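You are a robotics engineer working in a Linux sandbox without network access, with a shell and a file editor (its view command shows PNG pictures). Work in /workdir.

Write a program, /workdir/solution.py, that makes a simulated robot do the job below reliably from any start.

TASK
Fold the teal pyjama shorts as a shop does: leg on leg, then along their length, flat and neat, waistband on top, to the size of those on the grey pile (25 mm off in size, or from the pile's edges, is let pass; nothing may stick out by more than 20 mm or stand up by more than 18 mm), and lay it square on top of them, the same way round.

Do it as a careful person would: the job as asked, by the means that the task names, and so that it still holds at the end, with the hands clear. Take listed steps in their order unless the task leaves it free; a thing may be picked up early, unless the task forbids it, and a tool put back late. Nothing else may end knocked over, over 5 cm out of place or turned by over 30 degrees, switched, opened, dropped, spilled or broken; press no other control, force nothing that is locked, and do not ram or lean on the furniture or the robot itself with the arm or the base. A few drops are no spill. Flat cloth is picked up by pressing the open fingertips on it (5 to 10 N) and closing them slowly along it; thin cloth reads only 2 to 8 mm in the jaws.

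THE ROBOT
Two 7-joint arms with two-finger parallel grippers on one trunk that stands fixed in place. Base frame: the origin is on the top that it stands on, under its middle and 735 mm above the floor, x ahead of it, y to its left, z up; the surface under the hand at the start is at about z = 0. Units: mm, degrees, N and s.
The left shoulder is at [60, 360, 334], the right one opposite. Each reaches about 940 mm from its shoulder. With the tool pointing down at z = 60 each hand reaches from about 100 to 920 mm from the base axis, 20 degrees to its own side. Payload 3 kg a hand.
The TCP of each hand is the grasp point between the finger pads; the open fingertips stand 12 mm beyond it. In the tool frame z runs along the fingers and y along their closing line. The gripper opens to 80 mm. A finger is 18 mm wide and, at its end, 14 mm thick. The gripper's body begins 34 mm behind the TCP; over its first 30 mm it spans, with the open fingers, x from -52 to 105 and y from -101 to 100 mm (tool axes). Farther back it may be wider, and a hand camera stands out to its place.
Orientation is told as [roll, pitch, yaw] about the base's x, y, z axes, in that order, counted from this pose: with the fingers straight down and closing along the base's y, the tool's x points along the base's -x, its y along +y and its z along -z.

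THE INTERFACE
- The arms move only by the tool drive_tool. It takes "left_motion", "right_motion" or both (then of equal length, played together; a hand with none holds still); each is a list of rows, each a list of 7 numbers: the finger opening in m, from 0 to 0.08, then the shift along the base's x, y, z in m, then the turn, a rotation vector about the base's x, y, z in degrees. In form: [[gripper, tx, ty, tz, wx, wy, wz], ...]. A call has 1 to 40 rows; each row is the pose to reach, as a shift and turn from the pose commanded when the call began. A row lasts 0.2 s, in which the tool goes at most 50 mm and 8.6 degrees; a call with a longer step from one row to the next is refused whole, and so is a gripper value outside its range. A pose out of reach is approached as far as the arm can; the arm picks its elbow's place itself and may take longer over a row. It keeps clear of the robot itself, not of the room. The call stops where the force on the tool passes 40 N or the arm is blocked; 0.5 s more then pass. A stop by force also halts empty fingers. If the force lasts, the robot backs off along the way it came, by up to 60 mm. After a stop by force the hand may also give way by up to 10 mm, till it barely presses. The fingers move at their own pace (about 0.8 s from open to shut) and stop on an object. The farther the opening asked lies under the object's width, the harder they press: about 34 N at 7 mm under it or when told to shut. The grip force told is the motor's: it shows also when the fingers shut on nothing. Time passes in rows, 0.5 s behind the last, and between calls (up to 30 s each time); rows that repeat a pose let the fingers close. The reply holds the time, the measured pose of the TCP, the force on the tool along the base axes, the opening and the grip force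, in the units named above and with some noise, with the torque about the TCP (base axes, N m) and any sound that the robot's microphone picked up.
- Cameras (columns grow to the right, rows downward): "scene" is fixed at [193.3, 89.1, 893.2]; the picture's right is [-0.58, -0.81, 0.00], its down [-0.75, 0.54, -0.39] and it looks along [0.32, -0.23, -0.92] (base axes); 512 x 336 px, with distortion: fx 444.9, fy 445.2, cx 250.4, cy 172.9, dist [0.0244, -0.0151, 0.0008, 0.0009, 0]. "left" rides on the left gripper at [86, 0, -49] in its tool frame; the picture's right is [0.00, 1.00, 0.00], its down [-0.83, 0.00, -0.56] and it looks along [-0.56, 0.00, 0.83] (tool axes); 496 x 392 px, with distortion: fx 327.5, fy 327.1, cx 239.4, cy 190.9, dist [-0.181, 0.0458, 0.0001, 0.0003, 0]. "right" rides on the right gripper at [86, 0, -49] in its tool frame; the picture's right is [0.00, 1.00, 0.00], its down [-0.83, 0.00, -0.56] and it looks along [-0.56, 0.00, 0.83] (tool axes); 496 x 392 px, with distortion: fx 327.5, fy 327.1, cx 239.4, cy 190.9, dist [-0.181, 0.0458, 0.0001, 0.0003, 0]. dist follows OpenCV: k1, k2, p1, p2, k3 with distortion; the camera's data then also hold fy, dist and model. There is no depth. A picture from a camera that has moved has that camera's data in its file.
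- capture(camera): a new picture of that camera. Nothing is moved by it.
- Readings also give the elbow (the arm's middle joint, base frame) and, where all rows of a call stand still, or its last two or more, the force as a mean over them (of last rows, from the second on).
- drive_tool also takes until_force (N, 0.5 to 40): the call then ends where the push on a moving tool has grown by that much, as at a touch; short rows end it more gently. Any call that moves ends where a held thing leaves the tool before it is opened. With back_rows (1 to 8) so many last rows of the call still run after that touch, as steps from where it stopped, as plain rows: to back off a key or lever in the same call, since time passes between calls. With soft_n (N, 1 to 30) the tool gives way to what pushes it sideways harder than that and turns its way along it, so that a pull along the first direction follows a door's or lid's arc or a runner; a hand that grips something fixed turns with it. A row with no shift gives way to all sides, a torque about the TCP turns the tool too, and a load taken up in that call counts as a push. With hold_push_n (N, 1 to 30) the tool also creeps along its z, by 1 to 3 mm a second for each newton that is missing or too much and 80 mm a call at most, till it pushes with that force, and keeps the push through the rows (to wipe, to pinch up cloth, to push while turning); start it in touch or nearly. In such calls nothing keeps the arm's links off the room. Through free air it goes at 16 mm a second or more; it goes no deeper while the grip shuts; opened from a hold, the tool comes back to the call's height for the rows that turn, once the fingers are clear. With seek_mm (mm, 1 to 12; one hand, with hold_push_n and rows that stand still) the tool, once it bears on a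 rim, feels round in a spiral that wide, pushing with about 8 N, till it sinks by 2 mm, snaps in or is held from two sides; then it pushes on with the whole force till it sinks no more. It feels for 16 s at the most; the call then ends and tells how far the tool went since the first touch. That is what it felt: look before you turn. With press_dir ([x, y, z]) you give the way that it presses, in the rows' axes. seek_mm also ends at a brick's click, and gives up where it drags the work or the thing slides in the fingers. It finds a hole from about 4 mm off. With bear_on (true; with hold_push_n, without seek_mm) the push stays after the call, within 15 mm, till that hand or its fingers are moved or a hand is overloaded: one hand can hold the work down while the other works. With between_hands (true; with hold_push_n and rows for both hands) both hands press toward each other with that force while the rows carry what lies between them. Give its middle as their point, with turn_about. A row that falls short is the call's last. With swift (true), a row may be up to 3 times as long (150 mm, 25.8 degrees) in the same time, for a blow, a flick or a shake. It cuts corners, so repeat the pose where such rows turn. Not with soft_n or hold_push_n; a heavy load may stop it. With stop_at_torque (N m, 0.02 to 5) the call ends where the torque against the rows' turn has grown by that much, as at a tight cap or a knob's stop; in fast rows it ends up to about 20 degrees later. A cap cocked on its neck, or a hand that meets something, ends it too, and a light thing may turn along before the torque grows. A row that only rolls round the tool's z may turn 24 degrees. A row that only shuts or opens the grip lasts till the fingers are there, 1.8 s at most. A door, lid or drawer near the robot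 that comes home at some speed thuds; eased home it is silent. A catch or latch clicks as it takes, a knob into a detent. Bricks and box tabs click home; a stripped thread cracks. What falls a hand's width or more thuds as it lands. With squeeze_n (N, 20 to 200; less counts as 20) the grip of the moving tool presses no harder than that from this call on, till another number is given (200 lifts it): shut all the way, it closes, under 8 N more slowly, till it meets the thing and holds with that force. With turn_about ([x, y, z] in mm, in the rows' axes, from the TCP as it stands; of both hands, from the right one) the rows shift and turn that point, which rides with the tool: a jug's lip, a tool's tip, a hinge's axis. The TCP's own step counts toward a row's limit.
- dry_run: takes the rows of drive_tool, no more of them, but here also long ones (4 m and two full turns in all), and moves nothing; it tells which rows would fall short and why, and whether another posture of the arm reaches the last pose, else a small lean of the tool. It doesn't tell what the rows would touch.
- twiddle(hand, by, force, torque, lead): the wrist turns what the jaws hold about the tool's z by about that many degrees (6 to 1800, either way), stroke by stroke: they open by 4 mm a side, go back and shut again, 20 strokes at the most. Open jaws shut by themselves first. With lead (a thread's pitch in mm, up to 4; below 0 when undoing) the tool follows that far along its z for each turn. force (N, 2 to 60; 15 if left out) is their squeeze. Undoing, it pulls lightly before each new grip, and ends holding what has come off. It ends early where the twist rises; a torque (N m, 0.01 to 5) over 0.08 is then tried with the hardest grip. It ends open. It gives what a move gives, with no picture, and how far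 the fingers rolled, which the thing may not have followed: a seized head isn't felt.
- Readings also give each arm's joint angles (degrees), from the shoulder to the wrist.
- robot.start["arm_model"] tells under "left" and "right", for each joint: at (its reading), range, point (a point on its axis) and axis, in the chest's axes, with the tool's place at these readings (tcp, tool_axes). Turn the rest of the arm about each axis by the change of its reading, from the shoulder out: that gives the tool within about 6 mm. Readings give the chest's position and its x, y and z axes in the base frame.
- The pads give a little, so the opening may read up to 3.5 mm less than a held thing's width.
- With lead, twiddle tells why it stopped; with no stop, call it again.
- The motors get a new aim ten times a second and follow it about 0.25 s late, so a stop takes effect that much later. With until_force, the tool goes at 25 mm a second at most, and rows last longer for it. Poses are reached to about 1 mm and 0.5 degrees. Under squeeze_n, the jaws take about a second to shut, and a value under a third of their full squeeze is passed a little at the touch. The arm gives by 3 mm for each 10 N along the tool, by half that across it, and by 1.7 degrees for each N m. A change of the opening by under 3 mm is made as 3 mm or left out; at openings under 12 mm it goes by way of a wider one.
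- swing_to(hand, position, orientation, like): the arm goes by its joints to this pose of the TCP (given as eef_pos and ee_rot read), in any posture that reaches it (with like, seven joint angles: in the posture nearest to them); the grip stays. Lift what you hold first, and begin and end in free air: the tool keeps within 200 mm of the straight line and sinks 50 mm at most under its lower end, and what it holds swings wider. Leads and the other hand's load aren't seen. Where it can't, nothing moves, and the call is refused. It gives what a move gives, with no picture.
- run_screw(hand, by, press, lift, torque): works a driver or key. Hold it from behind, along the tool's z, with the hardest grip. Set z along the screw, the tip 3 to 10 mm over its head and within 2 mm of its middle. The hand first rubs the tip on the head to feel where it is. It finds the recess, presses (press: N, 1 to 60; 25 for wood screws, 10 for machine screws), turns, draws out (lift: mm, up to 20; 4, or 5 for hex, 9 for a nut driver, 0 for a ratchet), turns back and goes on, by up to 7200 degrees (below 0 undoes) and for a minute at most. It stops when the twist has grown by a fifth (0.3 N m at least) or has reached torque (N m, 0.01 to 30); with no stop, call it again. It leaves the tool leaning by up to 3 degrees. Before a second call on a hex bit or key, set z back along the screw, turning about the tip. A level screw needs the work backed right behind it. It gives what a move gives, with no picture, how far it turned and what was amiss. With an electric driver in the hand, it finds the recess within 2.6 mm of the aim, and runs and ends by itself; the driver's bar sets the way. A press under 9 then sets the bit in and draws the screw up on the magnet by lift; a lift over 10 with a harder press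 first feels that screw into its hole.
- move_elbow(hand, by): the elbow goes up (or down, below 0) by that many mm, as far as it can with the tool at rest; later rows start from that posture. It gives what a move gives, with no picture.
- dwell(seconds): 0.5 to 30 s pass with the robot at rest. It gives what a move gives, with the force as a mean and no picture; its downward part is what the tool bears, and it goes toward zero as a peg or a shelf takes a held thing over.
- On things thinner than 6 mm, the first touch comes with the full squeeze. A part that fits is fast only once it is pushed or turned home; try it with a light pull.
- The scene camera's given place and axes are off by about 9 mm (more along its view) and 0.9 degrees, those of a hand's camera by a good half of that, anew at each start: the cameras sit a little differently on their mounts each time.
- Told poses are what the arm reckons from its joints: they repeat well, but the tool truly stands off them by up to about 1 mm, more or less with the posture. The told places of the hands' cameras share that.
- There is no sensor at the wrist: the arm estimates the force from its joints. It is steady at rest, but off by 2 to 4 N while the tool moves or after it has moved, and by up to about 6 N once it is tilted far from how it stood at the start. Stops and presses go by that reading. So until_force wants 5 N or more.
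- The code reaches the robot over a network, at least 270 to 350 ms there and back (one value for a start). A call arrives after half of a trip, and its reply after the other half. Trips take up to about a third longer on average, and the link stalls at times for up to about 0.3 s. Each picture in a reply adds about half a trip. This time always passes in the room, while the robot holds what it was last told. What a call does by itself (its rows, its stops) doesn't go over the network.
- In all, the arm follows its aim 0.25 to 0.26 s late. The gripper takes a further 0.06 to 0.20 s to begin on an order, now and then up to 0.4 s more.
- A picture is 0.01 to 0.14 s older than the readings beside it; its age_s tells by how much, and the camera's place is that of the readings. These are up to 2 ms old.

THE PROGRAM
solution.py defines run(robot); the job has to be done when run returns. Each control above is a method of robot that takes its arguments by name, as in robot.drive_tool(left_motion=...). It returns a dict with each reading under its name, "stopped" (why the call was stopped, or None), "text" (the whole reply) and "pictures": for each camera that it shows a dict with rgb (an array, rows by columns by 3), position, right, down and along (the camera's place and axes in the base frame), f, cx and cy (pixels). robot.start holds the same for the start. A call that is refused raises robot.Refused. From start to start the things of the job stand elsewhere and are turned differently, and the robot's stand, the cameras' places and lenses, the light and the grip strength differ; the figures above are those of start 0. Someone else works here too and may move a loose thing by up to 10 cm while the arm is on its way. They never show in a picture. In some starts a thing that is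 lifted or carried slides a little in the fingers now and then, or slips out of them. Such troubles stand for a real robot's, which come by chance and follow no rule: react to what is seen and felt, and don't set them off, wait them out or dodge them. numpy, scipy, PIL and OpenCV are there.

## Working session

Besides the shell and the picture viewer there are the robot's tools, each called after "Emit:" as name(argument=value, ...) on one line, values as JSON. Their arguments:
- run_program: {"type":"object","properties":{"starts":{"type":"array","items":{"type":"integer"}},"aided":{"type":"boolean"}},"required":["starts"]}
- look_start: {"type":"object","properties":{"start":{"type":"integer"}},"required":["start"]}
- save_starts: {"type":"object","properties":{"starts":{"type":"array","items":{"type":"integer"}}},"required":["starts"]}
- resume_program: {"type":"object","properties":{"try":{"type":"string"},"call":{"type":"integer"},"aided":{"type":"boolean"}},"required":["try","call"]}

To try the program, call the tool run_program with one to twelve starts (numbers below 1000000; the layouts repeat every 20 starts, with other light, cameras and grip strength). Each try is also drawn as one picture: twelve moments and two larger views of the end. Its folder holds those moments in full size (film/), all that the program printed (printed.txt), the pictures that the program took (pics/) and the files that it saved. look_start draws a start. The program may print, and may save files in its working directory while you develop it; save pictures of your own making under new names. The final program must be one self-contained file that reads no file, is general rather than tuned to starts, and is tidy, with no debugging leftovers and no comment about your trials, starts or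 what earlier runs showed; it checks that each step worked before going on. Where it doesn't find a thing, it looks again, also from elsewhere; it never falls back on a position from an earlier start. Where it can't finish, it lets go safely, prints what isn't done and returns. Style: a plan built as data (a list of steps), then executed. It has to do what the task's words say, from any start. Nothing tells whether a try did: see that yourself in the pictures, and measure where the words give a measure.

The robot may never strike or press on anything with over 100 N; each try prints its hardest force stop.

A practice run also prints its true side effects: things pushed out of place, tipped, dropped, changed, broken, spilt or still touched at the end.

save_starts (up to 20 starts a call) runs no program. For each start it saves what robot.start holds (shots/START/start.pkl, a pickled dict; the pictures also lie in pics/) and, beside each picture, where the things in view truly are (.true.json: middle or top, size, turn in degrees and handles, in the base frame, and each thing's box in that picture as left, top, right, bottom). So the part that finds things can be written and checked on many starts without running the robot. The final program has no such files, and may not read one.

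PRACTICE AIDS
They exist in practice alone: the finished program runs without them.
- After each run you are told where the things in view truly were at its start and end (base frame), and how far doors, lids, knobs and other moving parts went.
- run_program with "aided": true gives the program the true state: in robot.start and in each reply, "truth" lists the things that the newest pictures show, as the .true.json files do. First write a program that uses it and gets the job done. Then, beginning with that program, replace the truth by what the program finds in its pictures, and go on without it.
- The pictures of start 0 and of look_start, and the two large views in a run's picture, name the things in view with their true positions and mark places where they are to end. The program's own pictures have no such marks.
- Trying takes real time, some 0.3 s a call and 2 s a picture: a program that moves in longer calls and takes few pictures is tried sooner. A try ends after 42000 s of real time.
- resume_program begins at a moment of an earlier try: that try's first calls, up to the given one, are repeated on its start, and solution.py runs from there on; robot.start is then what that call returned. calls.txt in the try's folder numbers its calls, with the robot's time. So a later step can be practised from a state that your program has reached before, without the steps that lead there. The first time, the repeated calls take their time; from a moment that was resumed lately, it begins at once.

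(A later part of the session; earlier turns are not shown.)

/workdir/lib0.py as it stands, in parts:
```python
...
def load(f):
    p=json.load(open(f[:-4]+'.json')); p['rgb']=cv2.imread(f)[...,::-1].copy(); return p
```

View /workdir/pics/a.png

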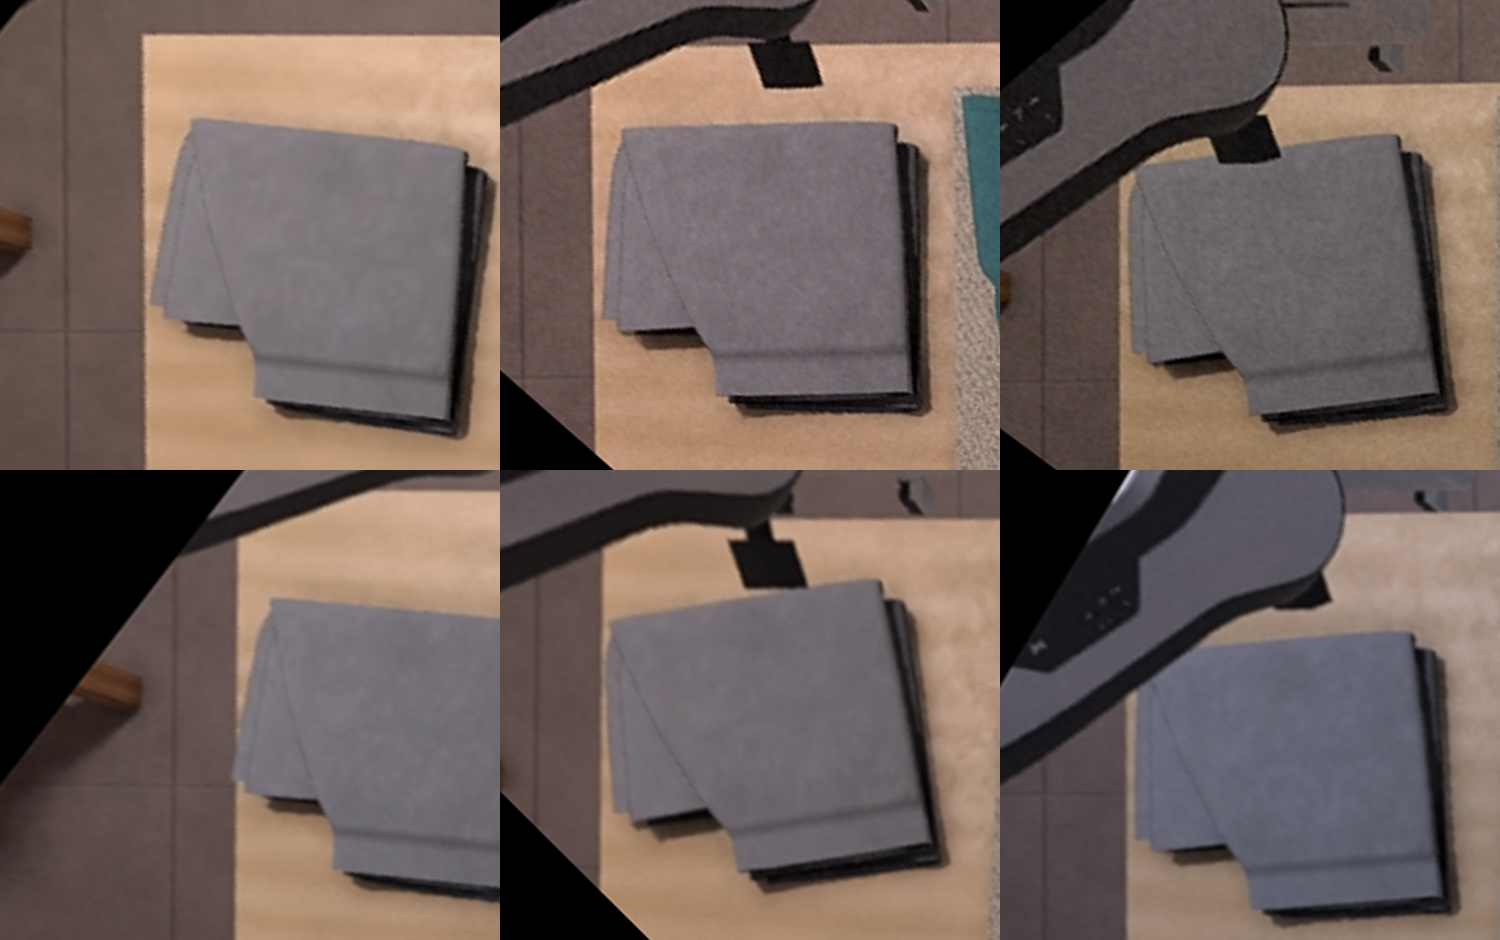

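```bash
cd /workdir; cat > kin.py <<'E'
import pickle,numpy as np
from scipy.spatial.transform import Rotation as R
from scipy.optimize import least_squares
S=pickle.load(open('/workdir/shots/0/start.pkl','rb'))
def fk(side,q,pts=False):
    m=S['arm_model'][side]; Rm=np.eye(3); t=np.zeros(3); P=[]
    for a,p,ax,qq in zip(m['at'],m['point'],m['axis'],q):
        p=np.array(p); P.append(Rm@p+t+[0,0,334])
        r=R.from_rotvec(np.array(ax)*np.radians(qq-a)).as_matrix()
        t=t+Rm@(p-r@p); Rm=Rm@r
    T=Rm@m['tcp']+t+[0,0,334]
    return (T,Rm,P) if pts else (T,Rm)
def ik(side,p,rot,q0=None):
    m=S['arm_model'][side]; q0=np.array(m['at'] if q0 is None else q0); rg=np.array(m['range'])
    def f(q):
        T,Rm=fk(side,q); return np.r_[T-p,300*(R.from_matrix(Rm)*rot.inv()).as_rotvec(),0.01*(q-q0)]
    r=least_squares(f,q0,bounds=(rg[:,0],rg[:,1])); return r.x,np.linalg.norm(r.fun[:6])
if __name__=='__main__':
    for tilt in [-45,-30,-15,0,10,20,30,40,50]:
        for d in range(600,950,5):
            q,e=ik('right',np.array([60+d,-360,25]),R.from_euler('y',-tilt,degrees=True))
            if e>1: break
        for d2 in range(500,50,-10):
            q,e=ik('right',np.array([60+d2,-360,25]),R.from_euler('y',-tilt,degrees=True))
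            if e>1: break
        print(tilt,d2+10,d-5)
E
python3 kin.py
cat > base.py <<'E'
import numpy as np, cv2, time, json
from scipy.spatial.transform import Rotation as R, Slerp
SIDES=('left','right')
def rpy(r,p,y): return R.from_euler('xyz',[r,p,y],degrees=True)
def lean(d,deg):
    d=np.array([d[0],d[1],0.]); d/=np.linalg.norm(d)
    return R.from_rotvec(np.cross([0,0,-1],d)*np.radians(deg))
class Bot:
    def __init__(s,robot):
        s.r=robot; s.s=robot.start; s.g={h:(s.s[h+'_width'] if s.s[h+'_width']>15 else 0) for h in SIDES}; s.n=0
    def pos(s,h): return np.array(s.s[h+'_eef_pos'],float)
    def rot(s,h): return rpy(*s.s[h+'_ee_rot'])
    def log(s,tag):
        s.n+=1
        print(s.n,tag,'t',s.s['clock'],'stop',s.s['stopped'],*[(h[0],s.s[h+'_eef_pos'],s.s[h+'_ee_rot'],s.s[h+'_contact_force'],s.s[h+'_width']) for h in SIDES])
    def play(s,paths,tag='',**kw):
        n=len(next(iter(paths.values())))
        for i in range(0,n,40):
            a={}
            for h,P in paths.items():
                p0,r0=s.pos(h),s.rot(h)
                a[h+'_motion']=[[g/1000,*((p-p0)/1000),*(r*r0.inv()).as_rotvec(degrees=True)] for p,r,g in P[i:i+40]]
                a[h+'_motion']=np.array(a[h+'_motion']).tolist()
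                s.g[h]=P[i:i+40][-1][2]
            s.s=s.r.drive_tool(**a,**kw); s.log(tag)
    def go(s,tag='go',step=45,n=1,opts={},**goals):
        G={}
        for h,(p,r,g) in goals.items():
            p=s.pos(h) if p is None else np.array(p,float); r=s.rot(h) if r is None else r; g=s.g[h] if g is None else g
            G[h]=p,r,g
            n=max(n,int(np.ceil(np.linalg.norm(p-s.pos(h))/step)),int(np.ceil(np.degrees((r*s.rot(h).inv()).magnitude())/8)))
        paths={}
        for h,(p,r,g) in G.items():
            p0,r0,g0=s.pos(h),s.rot(h),s.g[h]; w=(r*r0.inv()).as_rotvec()
            paths[h]=[(p0+(p-p0)*t,R.from_rotvec(w*t)*r0,g0+(g-g0)*t) for t in np.arange(1,n+1)/n]
        s.play(paths,tag,**opts)
    def cap(s,c):
        o=s.r.capture(camera=c); s.n+=1
        for t in o.get('truth',[]) if isinstance(o.get('truth'),list) else [o.get('truth')]:
            if t and 'teal' in str(t): print(s.n,'  truth',t)
        return o['pictures'][c]
E
cat > e1.py <<'E'
def run(robot):
    b=Bot(robot); print(robot.start.get('truth'))
    t0=time.time()
    b.go(left=([430,450,450],rpy(0,25,0),50),right=([400,-150,520],rpy(0,30,0),50))
    print(b.s.keys(), b.s['pictures'].keys(), b.s['text'])
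    b.cap('left'); b.cap('right')
    print('real',time.time()-t0)
    W=np.array([245,-243,0.]); H=np.array([660,-372,0.])
    b.go(left=([300,0,200],rpy(0,0,0),50),right=(H+[0,0,150],rpy(0,0,0),50))
    b.go(left=(W+[0,0,50],rpy(0,0,0),50),right=(H+[0,0,50],rpy(0,0,0),50))
    b.cap('left'); b.cap('right')
    b.go(left=(W+[0,0,30],rpy(0,0,0),50),right=(H+[0,0,30],rpy(0,0,0),50))
    rows=[[g/1000,0,0,0,0,0,0] for g in [50]*6+list(np.linspace(45,0,10))+[0,0]]
    b.s=robot.drive_tool(left_motion=rows,right_motion=rows,hold_push_n=7); b.log('pinch'); print(b.s['text']); b.g={h:0 for h in SIDES}
    b.cap('left'); b.cap('right')
    b.go(step=20,left=(W+[0,15,80],None,0),right=(H+[0,25,120],None,0))
    b.cap('left'); b.cap('right'); b.cap('scene')
    print('real',time.time()-t0)
E
cat base.py e1.py > solution.py
```

```text
-45 70 625
-30 120 685
-15 180 745
0 130 800
10 280 830
20 360 855
30 490 875
40 510 595
50 510 595
```

Emit:
run_program(starts=[0], aided=true)

```text
start 0: the program ran to its end; ended at 23 s after 15 calls; force stops 0; side effects: pyjama shorts is still touched; picture: runs/003_start0/film.png
truly, at the start (base frame, mm): teal pyjama shorts middle [464.0, -69.0, 10.0], its own corners (two of the hem, then the upper outer ends) [[696.0, -391.0, 13.0], [708.0, 244.0, 13.0], [227.0, 135.0, 14.0], [219.0, -258.0, 18.0]], the middle of its top edge [222.0, -64.0, 9.0], 100% lying open; pressing board middle [462.0, -69.0, 4.0], turned 89.0 degrees; folded grey shorts middle [507.0, 490.0, 24.0], turned 97.0 degrees; folded grey shorts middle [514.0, 488.0, 8.0], turned 95.0 degrees
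truly, at the end (base frame, mm): teal pyjama shorts middle [462.0, -72.0, 21.0], its own corners (two of the hem, then the upper outer ends) [[690.0, -352.0, 101.0], [701.0, 238.0, 19.0], [230.0, 114.0, 32.0], [223.0, -228.0, 70.0]], the middle of its top edge [222.0, -64.0, 9.0], 94% lying open; pressing board middle [462.0, -69.0, 4.0], turned 89.0 degrees
9.0, 499.0]
right_eef_pos: [661.9, -371.5, 21.5]
right_ee_rot: [-0.1, 0.0, -0.3]
right_contact_force: [2.9, -0.6, 5.8]
right_mean force: [1.35, 1.5, 5.89]
right_moment: [0.26, 0.27, -0.08]
right_width: 2.2
right_gripper_force: 34.1
right_joint angles: [0.5, 38.7, -1.5, 113.5, 1.7, 27.9, -1.8]
right_elbow: [321.9, -360.1, 529.1]
left joints allow a turn about the tool's z of: [320.0, -60.0]
right joints allow a turn about the tool's z of: [150.0, -240.0]
chest position: [-0.1, 0.1, 334.0]
chest axes: [[1.0, 0.0, 0.0002], [0.0, 1.0, -0.0001], [-0.0002, 0.0001, 1.0]]
10   truth {'name': 'teal pyjama shorts', 'centre': [463.0, -76.0, 10.0], 'corners': [[701.0, 238.0, 19.0], [229.0, 114.0, 24.0], [222.0, -248.0, 10.0], [690.0, -384.0, 9.0]], 'top_z': 34.0, 'own_corners': [[690.0, -384.0, 9.0], [701.0, 238.0, 19.0], [230.0, 110.0, 33.0], [226.0, -247.0, 18.0]], 'lies_open': 0.99, 'neck': [222.0, -64.0, 9.0]}
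11   truth {'name': 'teal pyjama shorts', 'centre': [463.0, -76.0, 10.0], 'corners': [[701.0, 238.0, 19.0], [229.0, 114.0, 24.0], [222.0, -248.0, 10.0], [690.0, -384.0, 9.0]], 'top_z': 34.0, 'own_corners': [[690.0, -384.0, 9.0], [701.0, 238.0, 19.0], [230.0, 111.0, 33.0], [226.0, -247.0, 18.0]], 'lies_open': 0.99, 'neck': [222.0, -64.0, 9.0]}
12 go t 21.3 stop None ('l', [243.6, -226.5, 75.6], [-0.4, -0.3, -0.1], [0.5, 1.0, -2.1], 3.2) ('r', [657.9, -346.0, 115.2], [-0.2, 0.4, -0.3], [0.1, 0.7, 0.5], 2.2)
13   truth {'name': 'teal pyjama shorts', 'centre': [462.0, -72.0, 21.0], 'corners': [[701.0, 238.0, 19.0], [229.0, 116.0, 23.0], [219.0, -227.0, 62.0], [690.0, -352.0, 101.0]], 'top_z': 116.0, 'own_corners': [[690.0, -352.0, 101.0], [701.0, 238.0, 19.0], [230.0, 114.0, 32.0], [223.0, -228.0, 70.0]], 'lies_open': 0.94, 'neck': [222.0, -64.0, 9.0]}
14   truth {'name': 'teal pyjama shorts', 'centre': [462.0, -72.0, 21.0], 'corners': [[701.0, 238.0, 19.0], [229.0, 116.0, 23.0], [219.0, -227.0, 62.0], [690.0, -352.0, 101.0]], 'top_z': 116.0, 'own_corners': [[690.0, -352.0, 101.0], [701.0, 238.0, 19.0], [230.0, 114.0, 32.0], [223.0, -228.0, 70.0]], 'lies_open': 0.94, 'neck': [222.0, -64.0, 9.0]}
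15   truth {'name': 'teal pyjama shorts', 'centre': [462.0, -72.0, 21.0], 'corners': [[701.0, 238.0, 19.0], [229.0, 116.0, 23.0], [219.0, -228.0, 62.0], [690.0, -352.0, 101.0]], 'top_z': 116.0, 'own_corners': [[690.0, -352.0, 101.0], [701.0, 238.0, 19.0], [230.0, 114.0, 32.0], [223.0, -228.0, 70.0]], 'lies_open': 0.94, 'neck': [222.0, -64.0, 9.0]}
real 94.64193987846375
```

```bash
cd /workdir/runs/003_start0; ls -R; cat calls.txt | cut -c1-200; grep -v "truth" printed.txt | cut -c1-300 | head -60
```

```text
.:
calls.txt
film
film.png
pics
printed.txt
solution.py

./film:
00_0s.png
01_0s.png
02_7s.png
03_7s.png
04_7s.png
05_18s.png
06_18s.png
07_23s.png
08_23s.png
09_23s.png
10_23s.png
11_23s.png

./pics:
000_left.json
000_left.png
000_right.json
000_right.png
000_scene.json
000_scene.png
002_left.json
002_left.png
003_right.json
003_right.png
007_left.json
007_left.png
008_right.json
008_right.png
012_left.json
012_left.png
013_right.json
013_right.png
015_left.json
015_left.png
016_right.json
016_right.png
017_scene.json
017_scene.png
1 2.5 s drive_tool
2 2.9 s capture
3 3.4 s capture
4 6.8 s drive_tool
5 9.4 s drive_tool
6 9.8 s capture
7 10.4 s capture
8 11.7 s drive_tool
9 18.1 s drive_tool
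10 18.5 s capture
11 19.0 s capture
12 21.3 s drive_tool
13 21.6 s capture
14 22.1 s capture
15 22.7 s capture
[{'name': 'teal pyjama shorts', 'centre': [464.0, -69.0, 10.0], 'corners': [[708.0, 244.0, 13.0], [227.0, 135.0, 14.0], [219.0, -258.0, 18.0], [696.0, -391.0, 13.0]], 'top_z': 25.0, 'own_corners': [[696.0, -391.0, 13.0], [708.0, 244.0, 13.0], [227.0, 135.0, 14.0], [219.0, -258.0, 18.0]], 'lies_open'
1 go t 2.5 stop None ('l', [429.8, 449.9, 450.2], [0.0, 24.7, -0.1], [0.9, 1.4, -1.6], 50.0) ('r', [400.1, -149.9, 520.0], [0.0, 29.7, 0.2], [2.5, 1.9, 0.5], 50.0)
left_eef_pos: [429.8, 449.9, 450.2]
left_ee_rot: [0.0, 24.7, -0.1]
left_contact_force: [0.9, 1.4, -1.6]
left_moment: [-0.18, 0.11, -0.1]
left_width: 50.0
left_gripper_force: 0.1
left_joint angles: [-2.3, -16.2, -7.5, 116.1, -6.1, 104.3, -9.4]
left_elbow: [49.8, 370.1, 659.9]
right_eef_pos: [400.1, -149.9, 520.0]
right_ee_rot: [0.0, 29.7, 0.2]
right_contact_force: [2.5, 1.9, 0.5]
right_moment: [-0.37, 0.03, -0.04]
right_width: 50.0
right_gripper_force: 0.1
right_joint angles: [13.8, -10.1, 9.4, 100.4, 14.1, 116.7, 25.8]
right_elbow: [81.0, -341.0, 659.1]
left joints allow a turn about the tool's z of: [280.0, -130.0]
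right joints allow a turn about the tool's z of: [90.0, -240.0]
chest position: [-0.0, 0.1, 334.0]
chest axes: [[1.0, 0.0001, 0.0], [-0.0001, 1.0, 0.0], [0.0, 0.0, 1.0]]
real 3.0954644680023193
4 go t 6.8 stop None ('l', [300.2, -0.1, 199.6], [0.2, 0.3, 0.0], [0.8, 1.5, -0.4], 50.0) ('r', [659.5, -372.3, 150.1], [-0.1, 0.5, 0.0], [1.6, 0.5, -0.4], 50.0)
5 go t 9.4 stop None ('l', [244.9, -242.9, 50.1], [0.1, 0.1, 0.1], [-0.5, 1.4, -1.6], 50.0) ('r', [660.1, -372.4, 49.9], [0.3, -0.4, 0.0], [1.5, -0.2, -0.2], 50.0)
8 go t 11.7 stop None ('l', [245.2, -243.2, 29.9], [-0.3, -0.3, 0.1], [0.3, 0.2, -0.6], 50.0) ('r', [660.2, -371.2, 30.3], [-0.1, -0.1, 0.0], [2.6, 1.4, 0.9], 50.0)
9 pinch t 18.1 stop None ('l', [246.6, -244.9, 23.1], [-0.6, -0.4, -0.1], [2.0, -0.5, 6.2], 3.2) ('r', [661.9, -371.5, 21.5], [-0.1, 0.0, -0.3], [2.9, -0.6, 5.8], 2.2)
clock: 18.1
left_eef_pos: [246.6, -244.9, 23.1]
left_ee_rot: [-0.6, -0.4, -0.1]
left_contact_force: [2.0, -0.5, 6.2]
left_mean force: [0.95, 2.54, 6.21]
left_moment: [-0.25, 0.14, 0.02]
left_width: 3.2
left_gripper_force: 34.1
left_joint angles: [47.8, 46.2, 25.5, 105.2, -32.8, 35.4, 93.6]
left_elbow: [221.0, 129.0, 499.0]
right_eef_pos: [661.9, -371.5, 21.5]
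right_ee_rot: [-0.1, 0.0, -0.3]
right_contact_force: [2.9, -0.6, 5.8]
right_mean force: [1.35, 1.5, 5.89]
right_moment: [0.26, 0.27, -0.08]
right_width: 2.2
right_gripper_force: 34.1
right_joint angles: [0.5, 38.7, -1.5, 113.5, 1.7, 27.9, -1.8]
right_elbow: [321.9, -360.1, 529.1]
left joints allow a turn about the tool's z of: [320.0, -60.0]
right joints allow a turn about the tool's z of: [150.0, -240.0]
chest position: [-0.1, 0.1, 334.0]
chest axes: [[1.0, 0.0, 0.0002], [0.0, 1.0, -0.0001], [-0.0002, 0.0001, 1.0]]
12 go t 21.3 stop None ('l', [243.6, -226.5, 75.6], [-0.4, -0.3, -0.1], [0.5, 1.0, -2.1], 3.2) ('r', [657.9, -346.0, 115.2], [-0.2, 0.4, -0.3], [0.1, 0.7, 0.5], 2.2)
real 94.64193987846375
```

View /workdir/runs/003_start0/film.png

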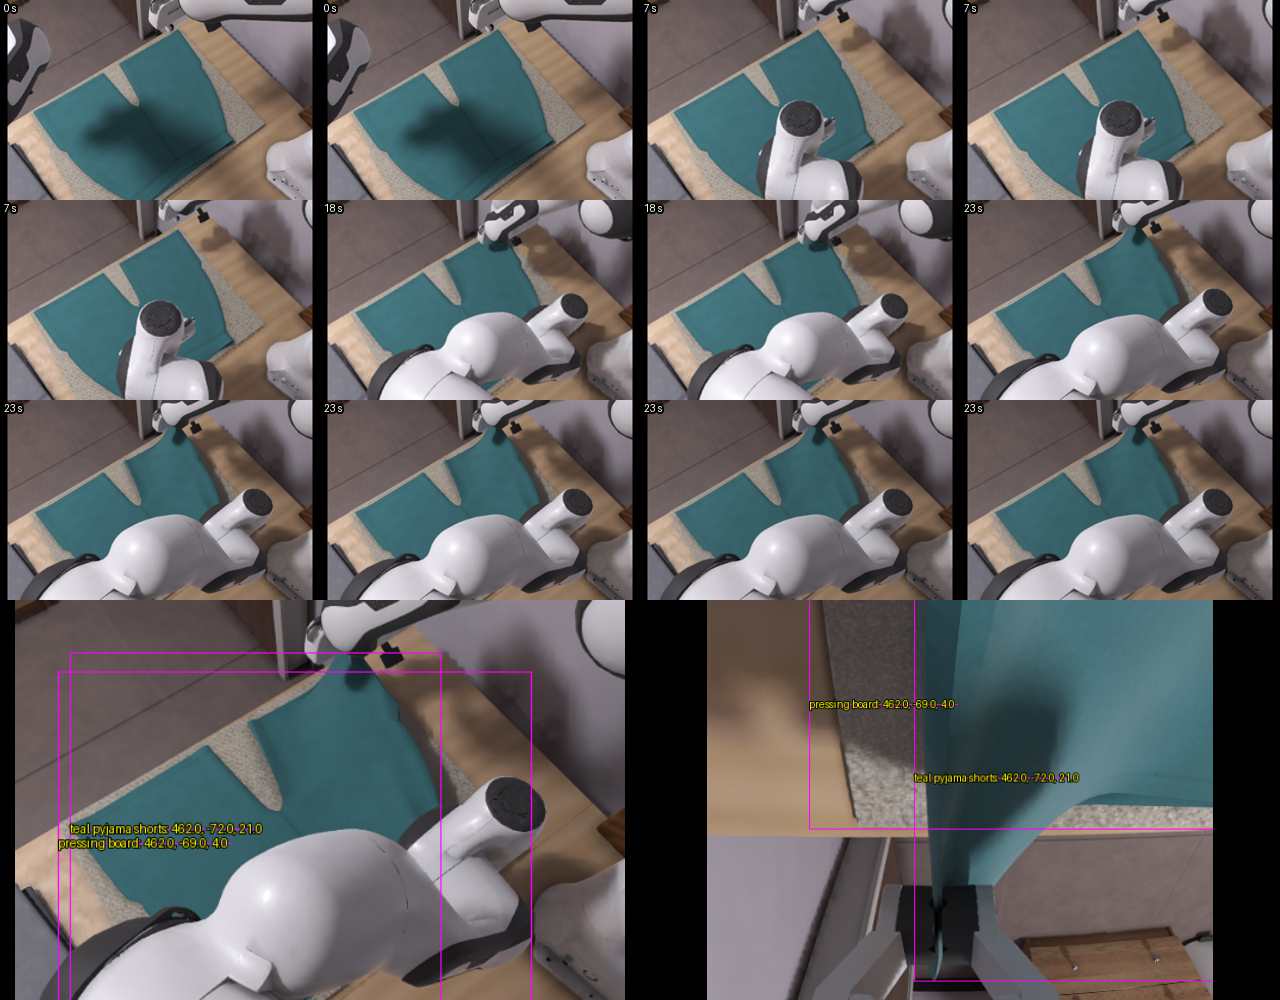

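```bash
cd /workdir; cat > mont.py <<'E'
import sys,glob,cv2,numpy as np,os
def mont(fs,out='/workdir/pics/m.png',cols=3,w=496,h=392):
    ims=[]
    for f in fs:
        m=cv2.imread(f); s=min(w/m.shape[1],h/m.shape[0]); m=cv2.resize(m,None,fx=s,fy=s,interpolation=cv2.INTER_AREA)[:h,:w]
        c=np.zeros((h,w,3),'u1'); c[:m.shape[0],:m.shape[1]]=m
        ims.append(cv2.putText(c,f.replace('runs/','').replace('pics/','')[:-4],(3,14),0,.45,(0,255,255),1))
    while len(ims)%cols: ims.append(ims[0]*0)
    cv2.imwrite(out,np.vstack([np.hstack(ims[i:i+cols]) for i in range(0,len(ims),cols)]))
if __name__=='__main__':
    fs=[f for f in sys.argv[1:] if '/000_' not in f]
    n=len(fs)
    if n<=6: mont(fs,cols=min(n,3) if n!=4 else 2)
    elif n<=16: mont(fs,cols=4,w=372,h=294)
    else: mont(fs,cols=5,w=310,h=245)
E
python3 mont.py runs/003_start0/pics/*.png
```

```text
(no output)
```

View /workdir/pics/m.png

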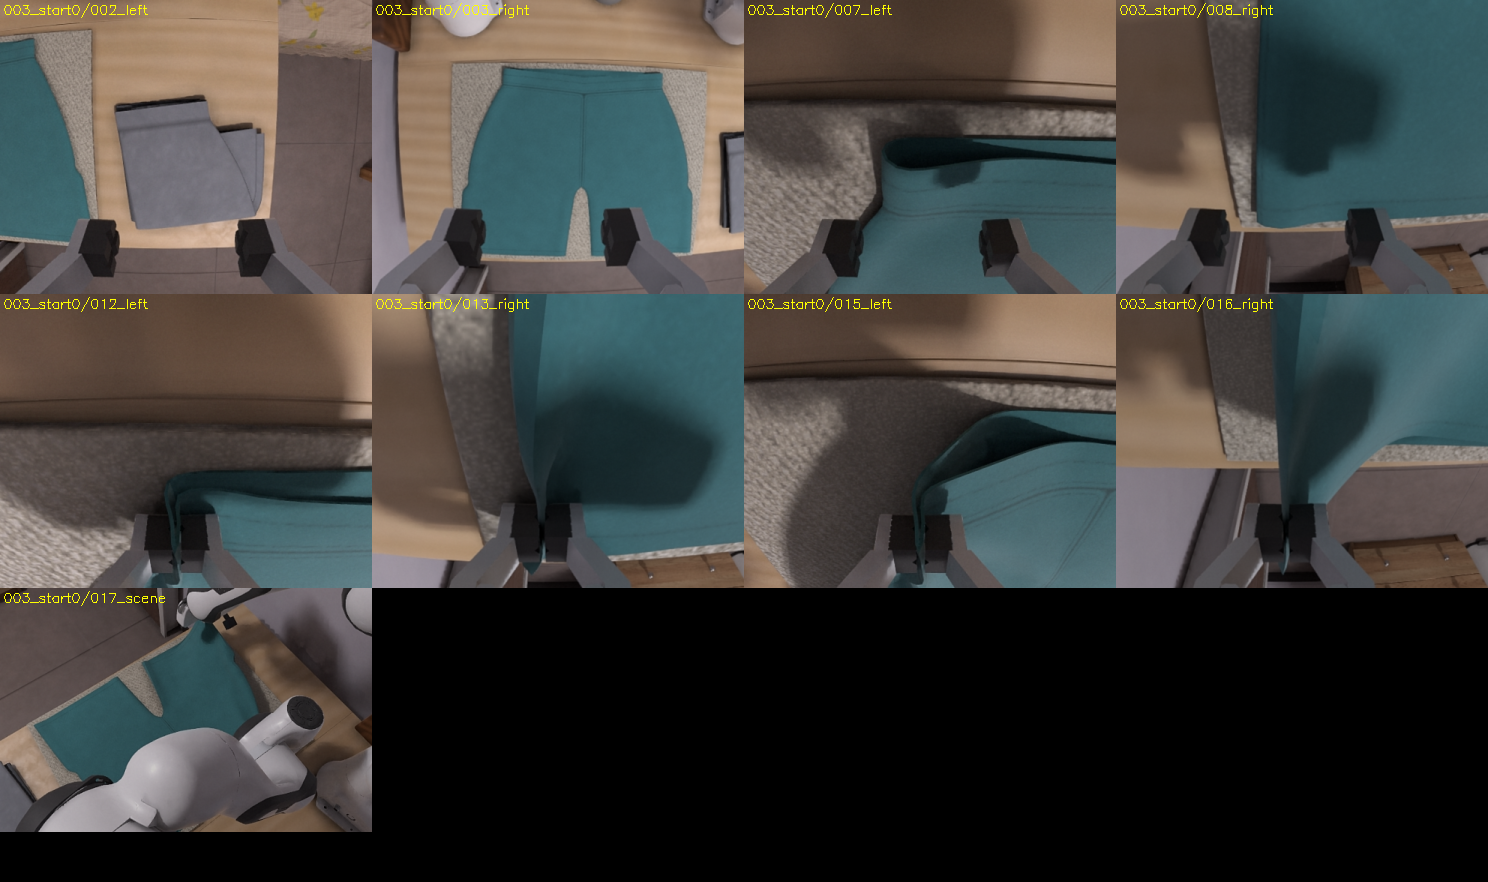

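```bash
cd /workdir; python3 - <<'E'
s=open('base.py').read()
s=s.replace("""if t and 'teal' in str(t): print(s.n,'  truth',t)""","""if t and 'teal' in str(t) and t!=getattr(s,'lt',0): s.lt=t; print(s.n,'  truth',{k:np.round(v,2 if k=='lies_open' else 0).tolist() for k,v in t.items() if k not in('name','corners','box')}.__repr__().replace('.0,',',').replace('.0]',']'))""")
s=s.replace("""*[(h[0],s.s[h+'_eef_pos'],s.s[h+'_ee_rot'],s.s[h+'_contact_force'],s.s[h+'_width']) for h in SIDES])""","""*['| %s %.0f %.0f %.1f r %.0f %.0f %.0f f %.0f %.0f %.0f w %.1f'%(h[0],*s.s[h+'_eef_pos'],*s.s[h+'_ee_rot'],*s.s[h+'_contact_force'],s.s[h+'_width']) for h in SIDES])""")
open('base.py','w').write(s)
E
cat > e2.py <<'E'
def run(robot):
    b=Bot(robot)
    A={'left':np.array([245,-250,30.]),'right':np.array([660,-380,30.])}
    B={'left':np.array([252,128,35.]),'right':np.array([668,238,35.])}
    Hh={'left':150,'right':250}
    RR={'left':lean([0,-1],30),'right':lean([1,0.5],25)}
    def P(h,t):
        u=(1-np.cos(np.pi*t))/2
        p=A[h]+(B[h]-A[h])*u+[0,0,Hh[h]*np.sin(np.pi*t)]
        return p,R.from_rotvec(RR[h].as_rotvec()*u**2),0
    for a,c in [(0.12,0.5),(0.5,0.8),(0.8,1)]:
        b.play({h:[P(h,t) for t in np.linspace(a,c,int((c-a)*30)+1)[1:]] for h in SIDES},'fold')
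        b.cap('left'); b.cap('right'); b.cap('scene')
    b.go(left=(None,None,30),right=(None,None,30),n=3)
    b.cap('left'); b.cap('right')
    b.go(left=(b.pos('left')+[0,30,40],None,30),right=(b.pos('right')+[-10,10,50],None,30),n=3)
    b.cap('left'); b.cap('right')
    b.go(left=([350,400,350],rpy(0,0,0),80),right=([480,50,400],rpy(0,25,0),80))
    b.cap('right'); b.cap('scene')
E
cat base.py e2.py > solution.py
```

```text
(no output)
```

Emit:
resume_program(try="003_start0", call=15, aided=true)

```text
start 0: the program ran to its end; ended at 59 s after 21 calls; force stops 0; side effects: none; picture: runs/004_start0/film.png
truly, at the start (base frame, mm): teal pyjama shorts middle [464.0, -69.0, 10.0], its own corners (two of the hem, then the upper outer ends) [[696.0, -391.0, 13.0], [708.0, 244.0, 13.0], [227.0, 135.0, 14.0], [219.0, -258.0, 18.0]], the middle of its top edge [222.0, -64.0, 9.0], 100% lying open; pressing board middle [462.0, -69.0, 4.0], turned 89.0 degrees; folded grey shorts middle [507.0, 490.0, 24.0], turned 97.0 degrees; folded grey shorts middle [514.0, 488.0, 8.0], turned 95.0 degrees
truly, at the end (base frame, mm): teal pyjama shorts middle [462.0, 89.0, 13.0], its own corners (two of the hem, then the upper outer ends) [[698.0, 269.0, 17.0], [700.0, 239.0, 11.0], [230.0, 118.0, 15.0], [230.0, 151.0, 22.0]], the middle of its top edge [223.0, -40.0, 29.0], 54% lying open; pressing board middle [462.0, -69.0, 4.0], turned 89.0 degrees; folded grey shorts middle [507.0, 490.0, 24.0], turned 97.0 degrees; folded grey shorts middle [514.0, 488.0, 8.0], turned 95.0 degrees
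.6 r 3 -6 -0 f 1 -0 0 w 2.2
2   truth {'centre': [463, -3, 65], 'top_z': 286, 'own_corners': [[697, -78, 272], [701, 238, 19], [230, 115, 32], [227, -64, 178]], 'lies_open': 0.57, 'neck': [222, -63, 9]}
3   truth {'centre': [463, -3, 65], 'top_z': 286, 'own_corners': [[697, -78, 272], [701, 238, 19], [230, 115, 32], [227, -64, 178]], 'lies_open': 0.57, 'neck': [222, -63, 9]}
4   truth {'centre': [463, -3, 65], 'top_z': 286, 'own_corners': [[697, -78, 272], [701, 238, 19], [230, 115, 32], [227, -64, 178]], 'lies_open': 0.57, 'neck': [222, -63, 9]}
5 fold t 31.1 stop None | l 250 92 122.3 r -25 -0 0 f 0 1 0 w 3.2 | r 667 178 181.0 r 9 -18 -1 f 1 -1 0 w 2.2
6   truth {'centre': [463, 75, 37], 'top_z': 190, 'own_corners': [[698, 167, 176], [701, 238, 19], [230, 115, 31], [230, 88, 118]], 'lies_open': 0.47, 'neck': [222, -50, 25]}
7   truth {'centre': [463, 75, 37], 'top_z': 190, 'own_corners': [[698, 167, 176], [701, 238, 19], [230, 115, 31], [230, 88, 119]], 'lies_open': 0.47, 'neck': [222, -50, 25]}
8   truth {'centre': [463, 75, 37], 'top_z': 190, 'own_corners': [[698, 168, 176], [701, 238, 19], [230, 115, 31], [230, 88, 119]], 'lies_open': 0.47, 'neck': [222, -50, 25]}
9 fold t 34.7 stop None | l 252 129 35.7 r -30 0 0 f 1 3 1 w 3.2 | r 668 239 36.6 r 12 -22 -2 f -1 -0 2 w 2.2
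10   truth {'centre': [463, 86, 14], 'top_z': 46, 'own_corners': [[703, 232, 33], [700, 239, 10], [230, 114, 11], [231, 124, 32]], 'lies_open': 0.48, 'neck': [223, -41, 29]}
11   truth {'centre': [463, 86, 14], 'top_z': 47, 'own_corners': [[703, 232, 33], [700, 239, 10], [230, 114, 11], [231, 124, 33]], 'lies_open': 0.48, 'neck': [223, -41, 29]}
12   truth {'centre': [463, 86, 14], 'top_z': 46, 'own_corners': [[703, 232, 33], [700, 239, 10], [230, 114, 11], [231, 124, 33]], 'lies_open': 0.48, 'neck': [223, -42, 29]}
13 go t 48.4 stop None | l 252 128 35.4 r -30 0 0 f -0 4 1 w 30.2 | r 668 240 34.5 r 12 -22 -2 f 0 -0 3 w 30.4
14   truth {'centre': [463, 88, 14], 'top_z': 50, 'own_corners': [[700, 244, 24], [700, 239, 10], [230, 117, 15], [233, 131, 41]], 'lies_open': 0.51, 'neck': [223, -42, 28]}
16 go t 51.0 stop None | l 252 158 75.1 r -30 0 0 f -0 2 -0 w 30.2 | r 658 249 84.3 r 12 -22 -2 f 2 0 0 w 30.4
17   truth {'centre': [462, 89, 13], 'top_z': 38, 'own_corners': [[698, 269, 17], [700, 239, 11], [230, 118, 15], [230, 151, 22]], 'lies_open': 0.54, 'neck': [223, -40, 29]}
19 go t 57.5 stop None | l 294 261 190.4 r -18 -0 0 f -1 1 -1 w 55.2 | r 569 150 242.3 r 6 1 0 f 0 1 2 w 54.6
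```

```bash
cd /workdir; d=$(ls -d runs/* | tail -1); python3 mont.py $d/pics/*.png
```

```text
(no output)
```

View /workdir/pics/m.png

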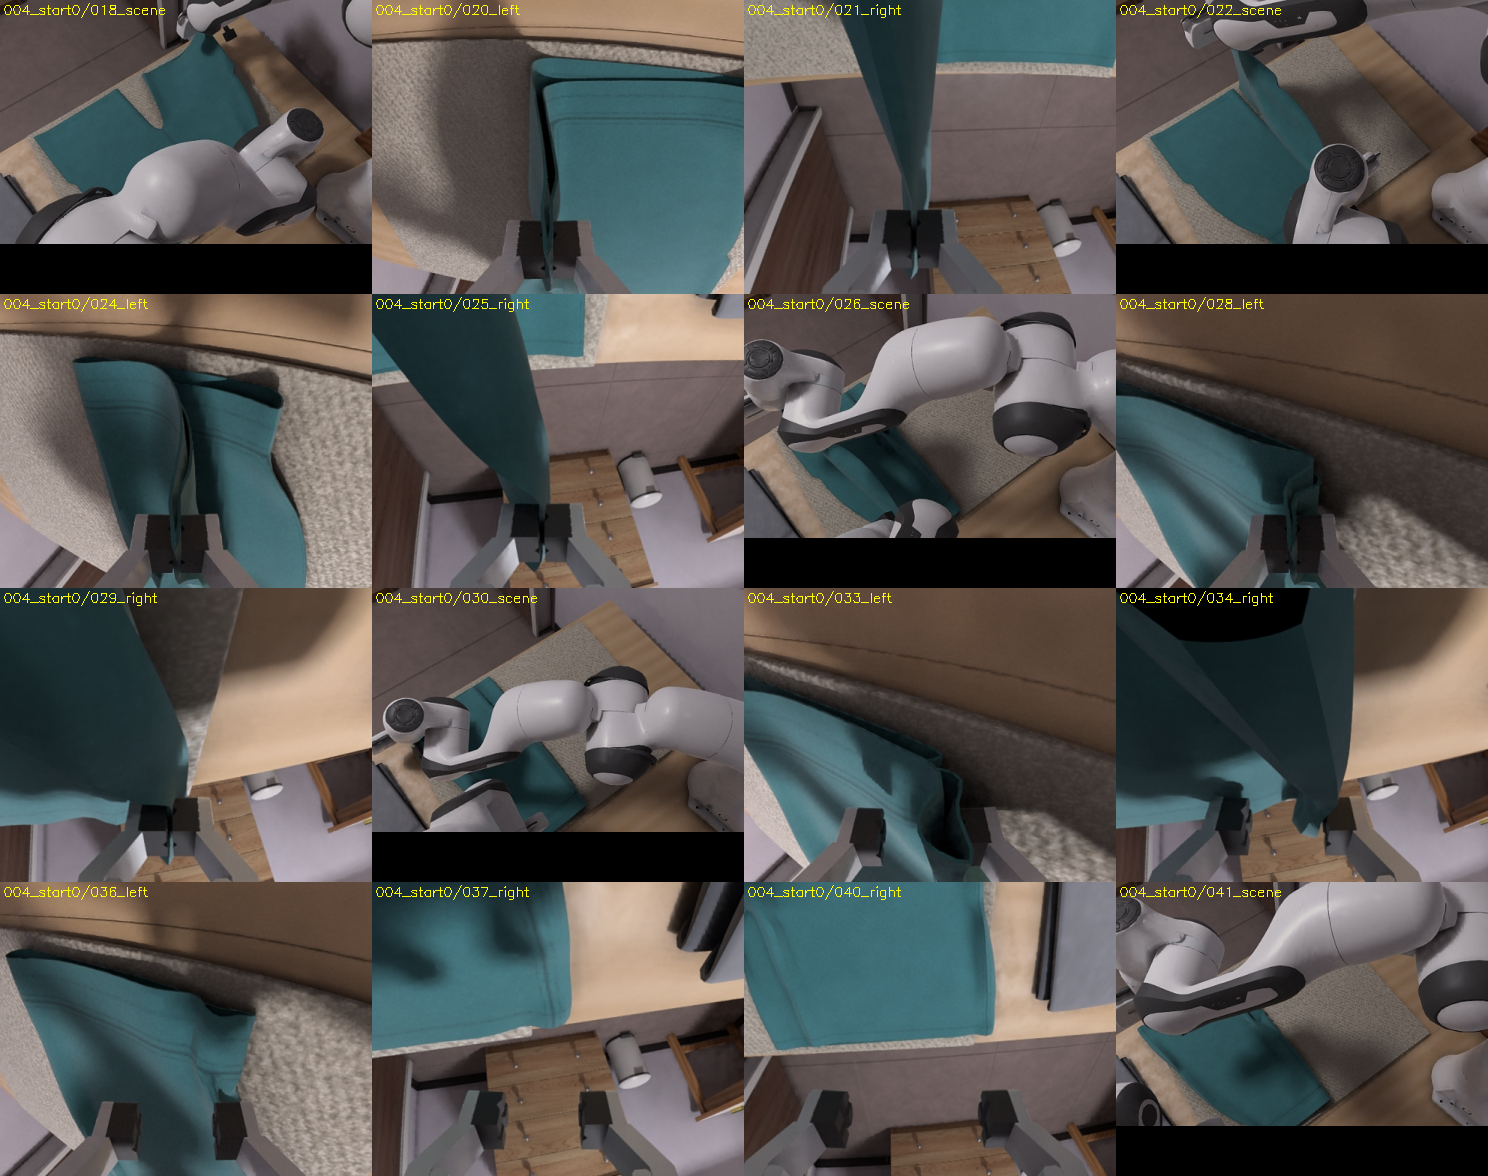

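```bash
cd /workdir; tail -22 runs/004_start0/calls.txt | tr '\n' ';'; tail -3 runs/004_start0/printed.txt
python3 - <<'E'
s=open('base.py').read()
s=s.replace("""    def play(s,""","""        extra=[l for l in s.s['text'].split('\\n') if not l.startswith(('left_','right_','chest','clock','left joints','right joints','truth'))]
        if extra: print('     TEXT',extra)
    def play(s,""")
s=s.replace("t!=getattr(s,'lt',0): s.lt=t;","t['own_corners']!=getattr(s,'lt',0): s.lt=t['own_corners'];")
open('base.py','w').write(s)
E
cat > e3.py <<'E'
def run(robot):
    b=Bot(robot); print(robot.start['text'][:1500])
    b.go(left=([350,400,350],rpy(0,0,0),80),right=([480,50,400],rpy(0,25,0),80))
    b.go(left=([350,400,350],rpy(0,0,0),80),right=([480,50,400],rpy(0,25,0),80))
    b.cap('right'); b.cap('scene')
    b.go(left=([450,300,120],rpy(0,0,-90),80),right=([450,-100,120],rpy(0,0,90),80))
    b.cap('right'); b.cap('left')
E
cat base.py e3.py > solution.py
```

```text
15 22.7 s capture;16 26.7 s drive_tool;17 27.0 s capture;18 27.6 s capture;19 28.1 s capture;20 31.1 s drive_tool;21 31.5 s capture;22 32.1 s capture;23 32.6 s capture;24 34.7 s drive_tool;25 35.0 s capture;26 35.5 s capture;27 36.0 s capture;28 48.4 s drive_tool;29 48.8 s capture;30 49.3 s capture;31 51.0 s drive_tool;32 51.4 s capture;33 51.9 s capture;34 57.5 s drive_tool;35 57.9 s capture;36 58.5 s capture;16 go t 51.0 stop None | l 252 158 75.1 r -30 0 0 f -0 2 -0 w 30.2 | r 658 249 84.3 r 12 -22 -2 f 2 0 0 w 30.4
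17   truth {'centre': [462, 89, 13], 'top_z': 38, 'own_corners': [[698, 269, 17], [700, 239, 11], [230, 118, 15], [230, 151, 22]], 'lies_open': 0.54, 'neck': [223, -40, 29]}
19 go t 57.5 stop None | l 294 261 190.4 r -18 -0 0 f -1 1 -1 w 55.2 | r 569 150 242.3 r 6 1 0 f 0 1 2 w 54.6
```

Emit:
resume_program(try="004_start0", call=34, aided=true)

```text
start 0: the program ran to its end; ended at 64 s after 7 calls; force stops 0; side effects: none; picture: runs/005_start0/film.png
truly, at the start (base frame, mm): teal pyjama shorts middle [464.0, -69.0, 10.0], its own corners (two of the hem, then the upper outer ends) [[696.0, -391.0, 13.0], [708.0, 244.0, 13.0], [227.0, 135.0, 14.0], [219.0, -258.0, 18.0]], the middle of its top edge [222.0, -64.0, 9.0], 100% lying open; pressing board middle [462.0, -69.0, 4.0], turned 89.0 degrees; folded grey shorts middle [507.0, 490.0, 24.0], turned 97.0 degrees; folded grey shorts middle [514.0, 488.0, 8.0], turned 95.0 degrees
truly, at the end (base frame, mm): teal pyjama shorts middle [462.0, 89.0, 13.0], its own corners (two of the hem, then the upper outer ends) [[698.0, 269.0, 17.0], [700.0, 239.0, 11.0], [230.0, 118.0, 15.0], [230.0, 151.0, 22.0]], the middle of its top edge [223.0, -40.0, 29.0], 54% lying open; pressing board middle [462.0, -69.0, 4.0], turned 89.0 degrees; folded grey shorts middle [507.0, 490.0, 24.0], turned 97.0 degrees; folded grey shorts middle [514.0, 488.0, 8.0], turned 95.0 degrees
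clock: 57.5
left_eef_pos: [294.2, 261.3, 190.4]
left_ee_rot: [-17.5, -0.4, 0.2]
left_contact_force: [-0.9, 0.8, -1.4]
left_moment: [-0.24, -0.09, 0.0]
left_width: 55.2
left_gripper_force: 0.1
left_joint angles: [83.6, -27.9, -65.5, 154.1, 163.4, -32.7, -146.8]
left_elbow: [120.8, 485.1, 628.9]
left hand out of reach, approached as far as the arm can: row 5 (row 5: joint 5, 6 at its end (1 is at the shoulder); short by 30.0 mm and 2.0 degrees)
right_eef_pos: [569.3, 150.2, 242.3]
right_ee_rot: [5.5, 1.0, 0.0]
right_contact_force: [0.4, 0.8, 1.9]
right_moment: [0.02, 0.1, -0.02]
right_width: 54.6
right_gripper_force: 0.1
right_joint angles: [34.7, 34.2, 11.9, 84.4, -2.4, 58.9, 45.7]
right_elbow: [251.0, -207.0, 550.1]
left joints allow a turn about the tool's z of: [60.0, -260.0]
right joints allow a turn about the tool's z of: [80.0, -280.0]
chest position: [-0.0, 0.1, 334.0]
chest axes: [[1.0, 0.0, 0.0], [0.0, 1.0, 0.0], [0.0, 0.0, 1.0]]
1 go t 58.6 stop None | l 294 262 190.3 r -18 -0 0 f -1 2 -1 w 60.2 | r 551 130 274.0 r 5 6 -0 f 2 1 1 w 59.6
     TEXT ['left hand out of reach, approached as far as the arm can: row 1 (row 1: joint 5, 6 at its end (1 is at the shoulder); short by 43.0 mm and 3.0 degrees)']
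2 go t 60.2 stop None | l 295 262 190.7 r -18 -0 0 f -0 2 -2 w 80.0 | r 537 114 299.3 r 4 10 0 f 1 1 -1 w 79.6
     TEXT ['left hand out of reach, approached as far as the arm can: row 1 (row 1: joint 5, 6 at its end (1 is at the shoulder); short by 43.0 mm and 3.0 degrees)']
3   truth {'centre': [462, 89, 13], 'top_z': 38, 'own_corners': [[698, 269, 17], [700, 239, 11], [230, 118, 15], [230, 151, 22]], 'lies_open': 0.54, 'neck': [223, -40, 29]}
5 go t 62.6 stop None | l 307 265 183.1 r -16 -2 -7 f 1 3 0 w 80.0 | r 522 78 270.1 r 5 8 16 f 1 -0 -0 w 79.6
     TEXT ['left hand out of reach, approached as far as the arm can: row 2 (row 2: joint 5, 6 at its end (1 is at the shoulder); short by 14.0 mm and 8.0 degrees)']
```

```bash
cd /workdir; d=$(ls -d runs/* | tail -1); python3 mont.py $d/pics/*.png; head -5 $d/printed.txt
```

```text
clock: 57.5
left_eef_pos: [294.2, 261.3, 190.4]
left_ee_rot: [-17.5, -0.4, 0.2]
left_contact_force: [-0.9, 0.8, -1.4]
left_moment: [-0.24, -0.09, 0.0]
```

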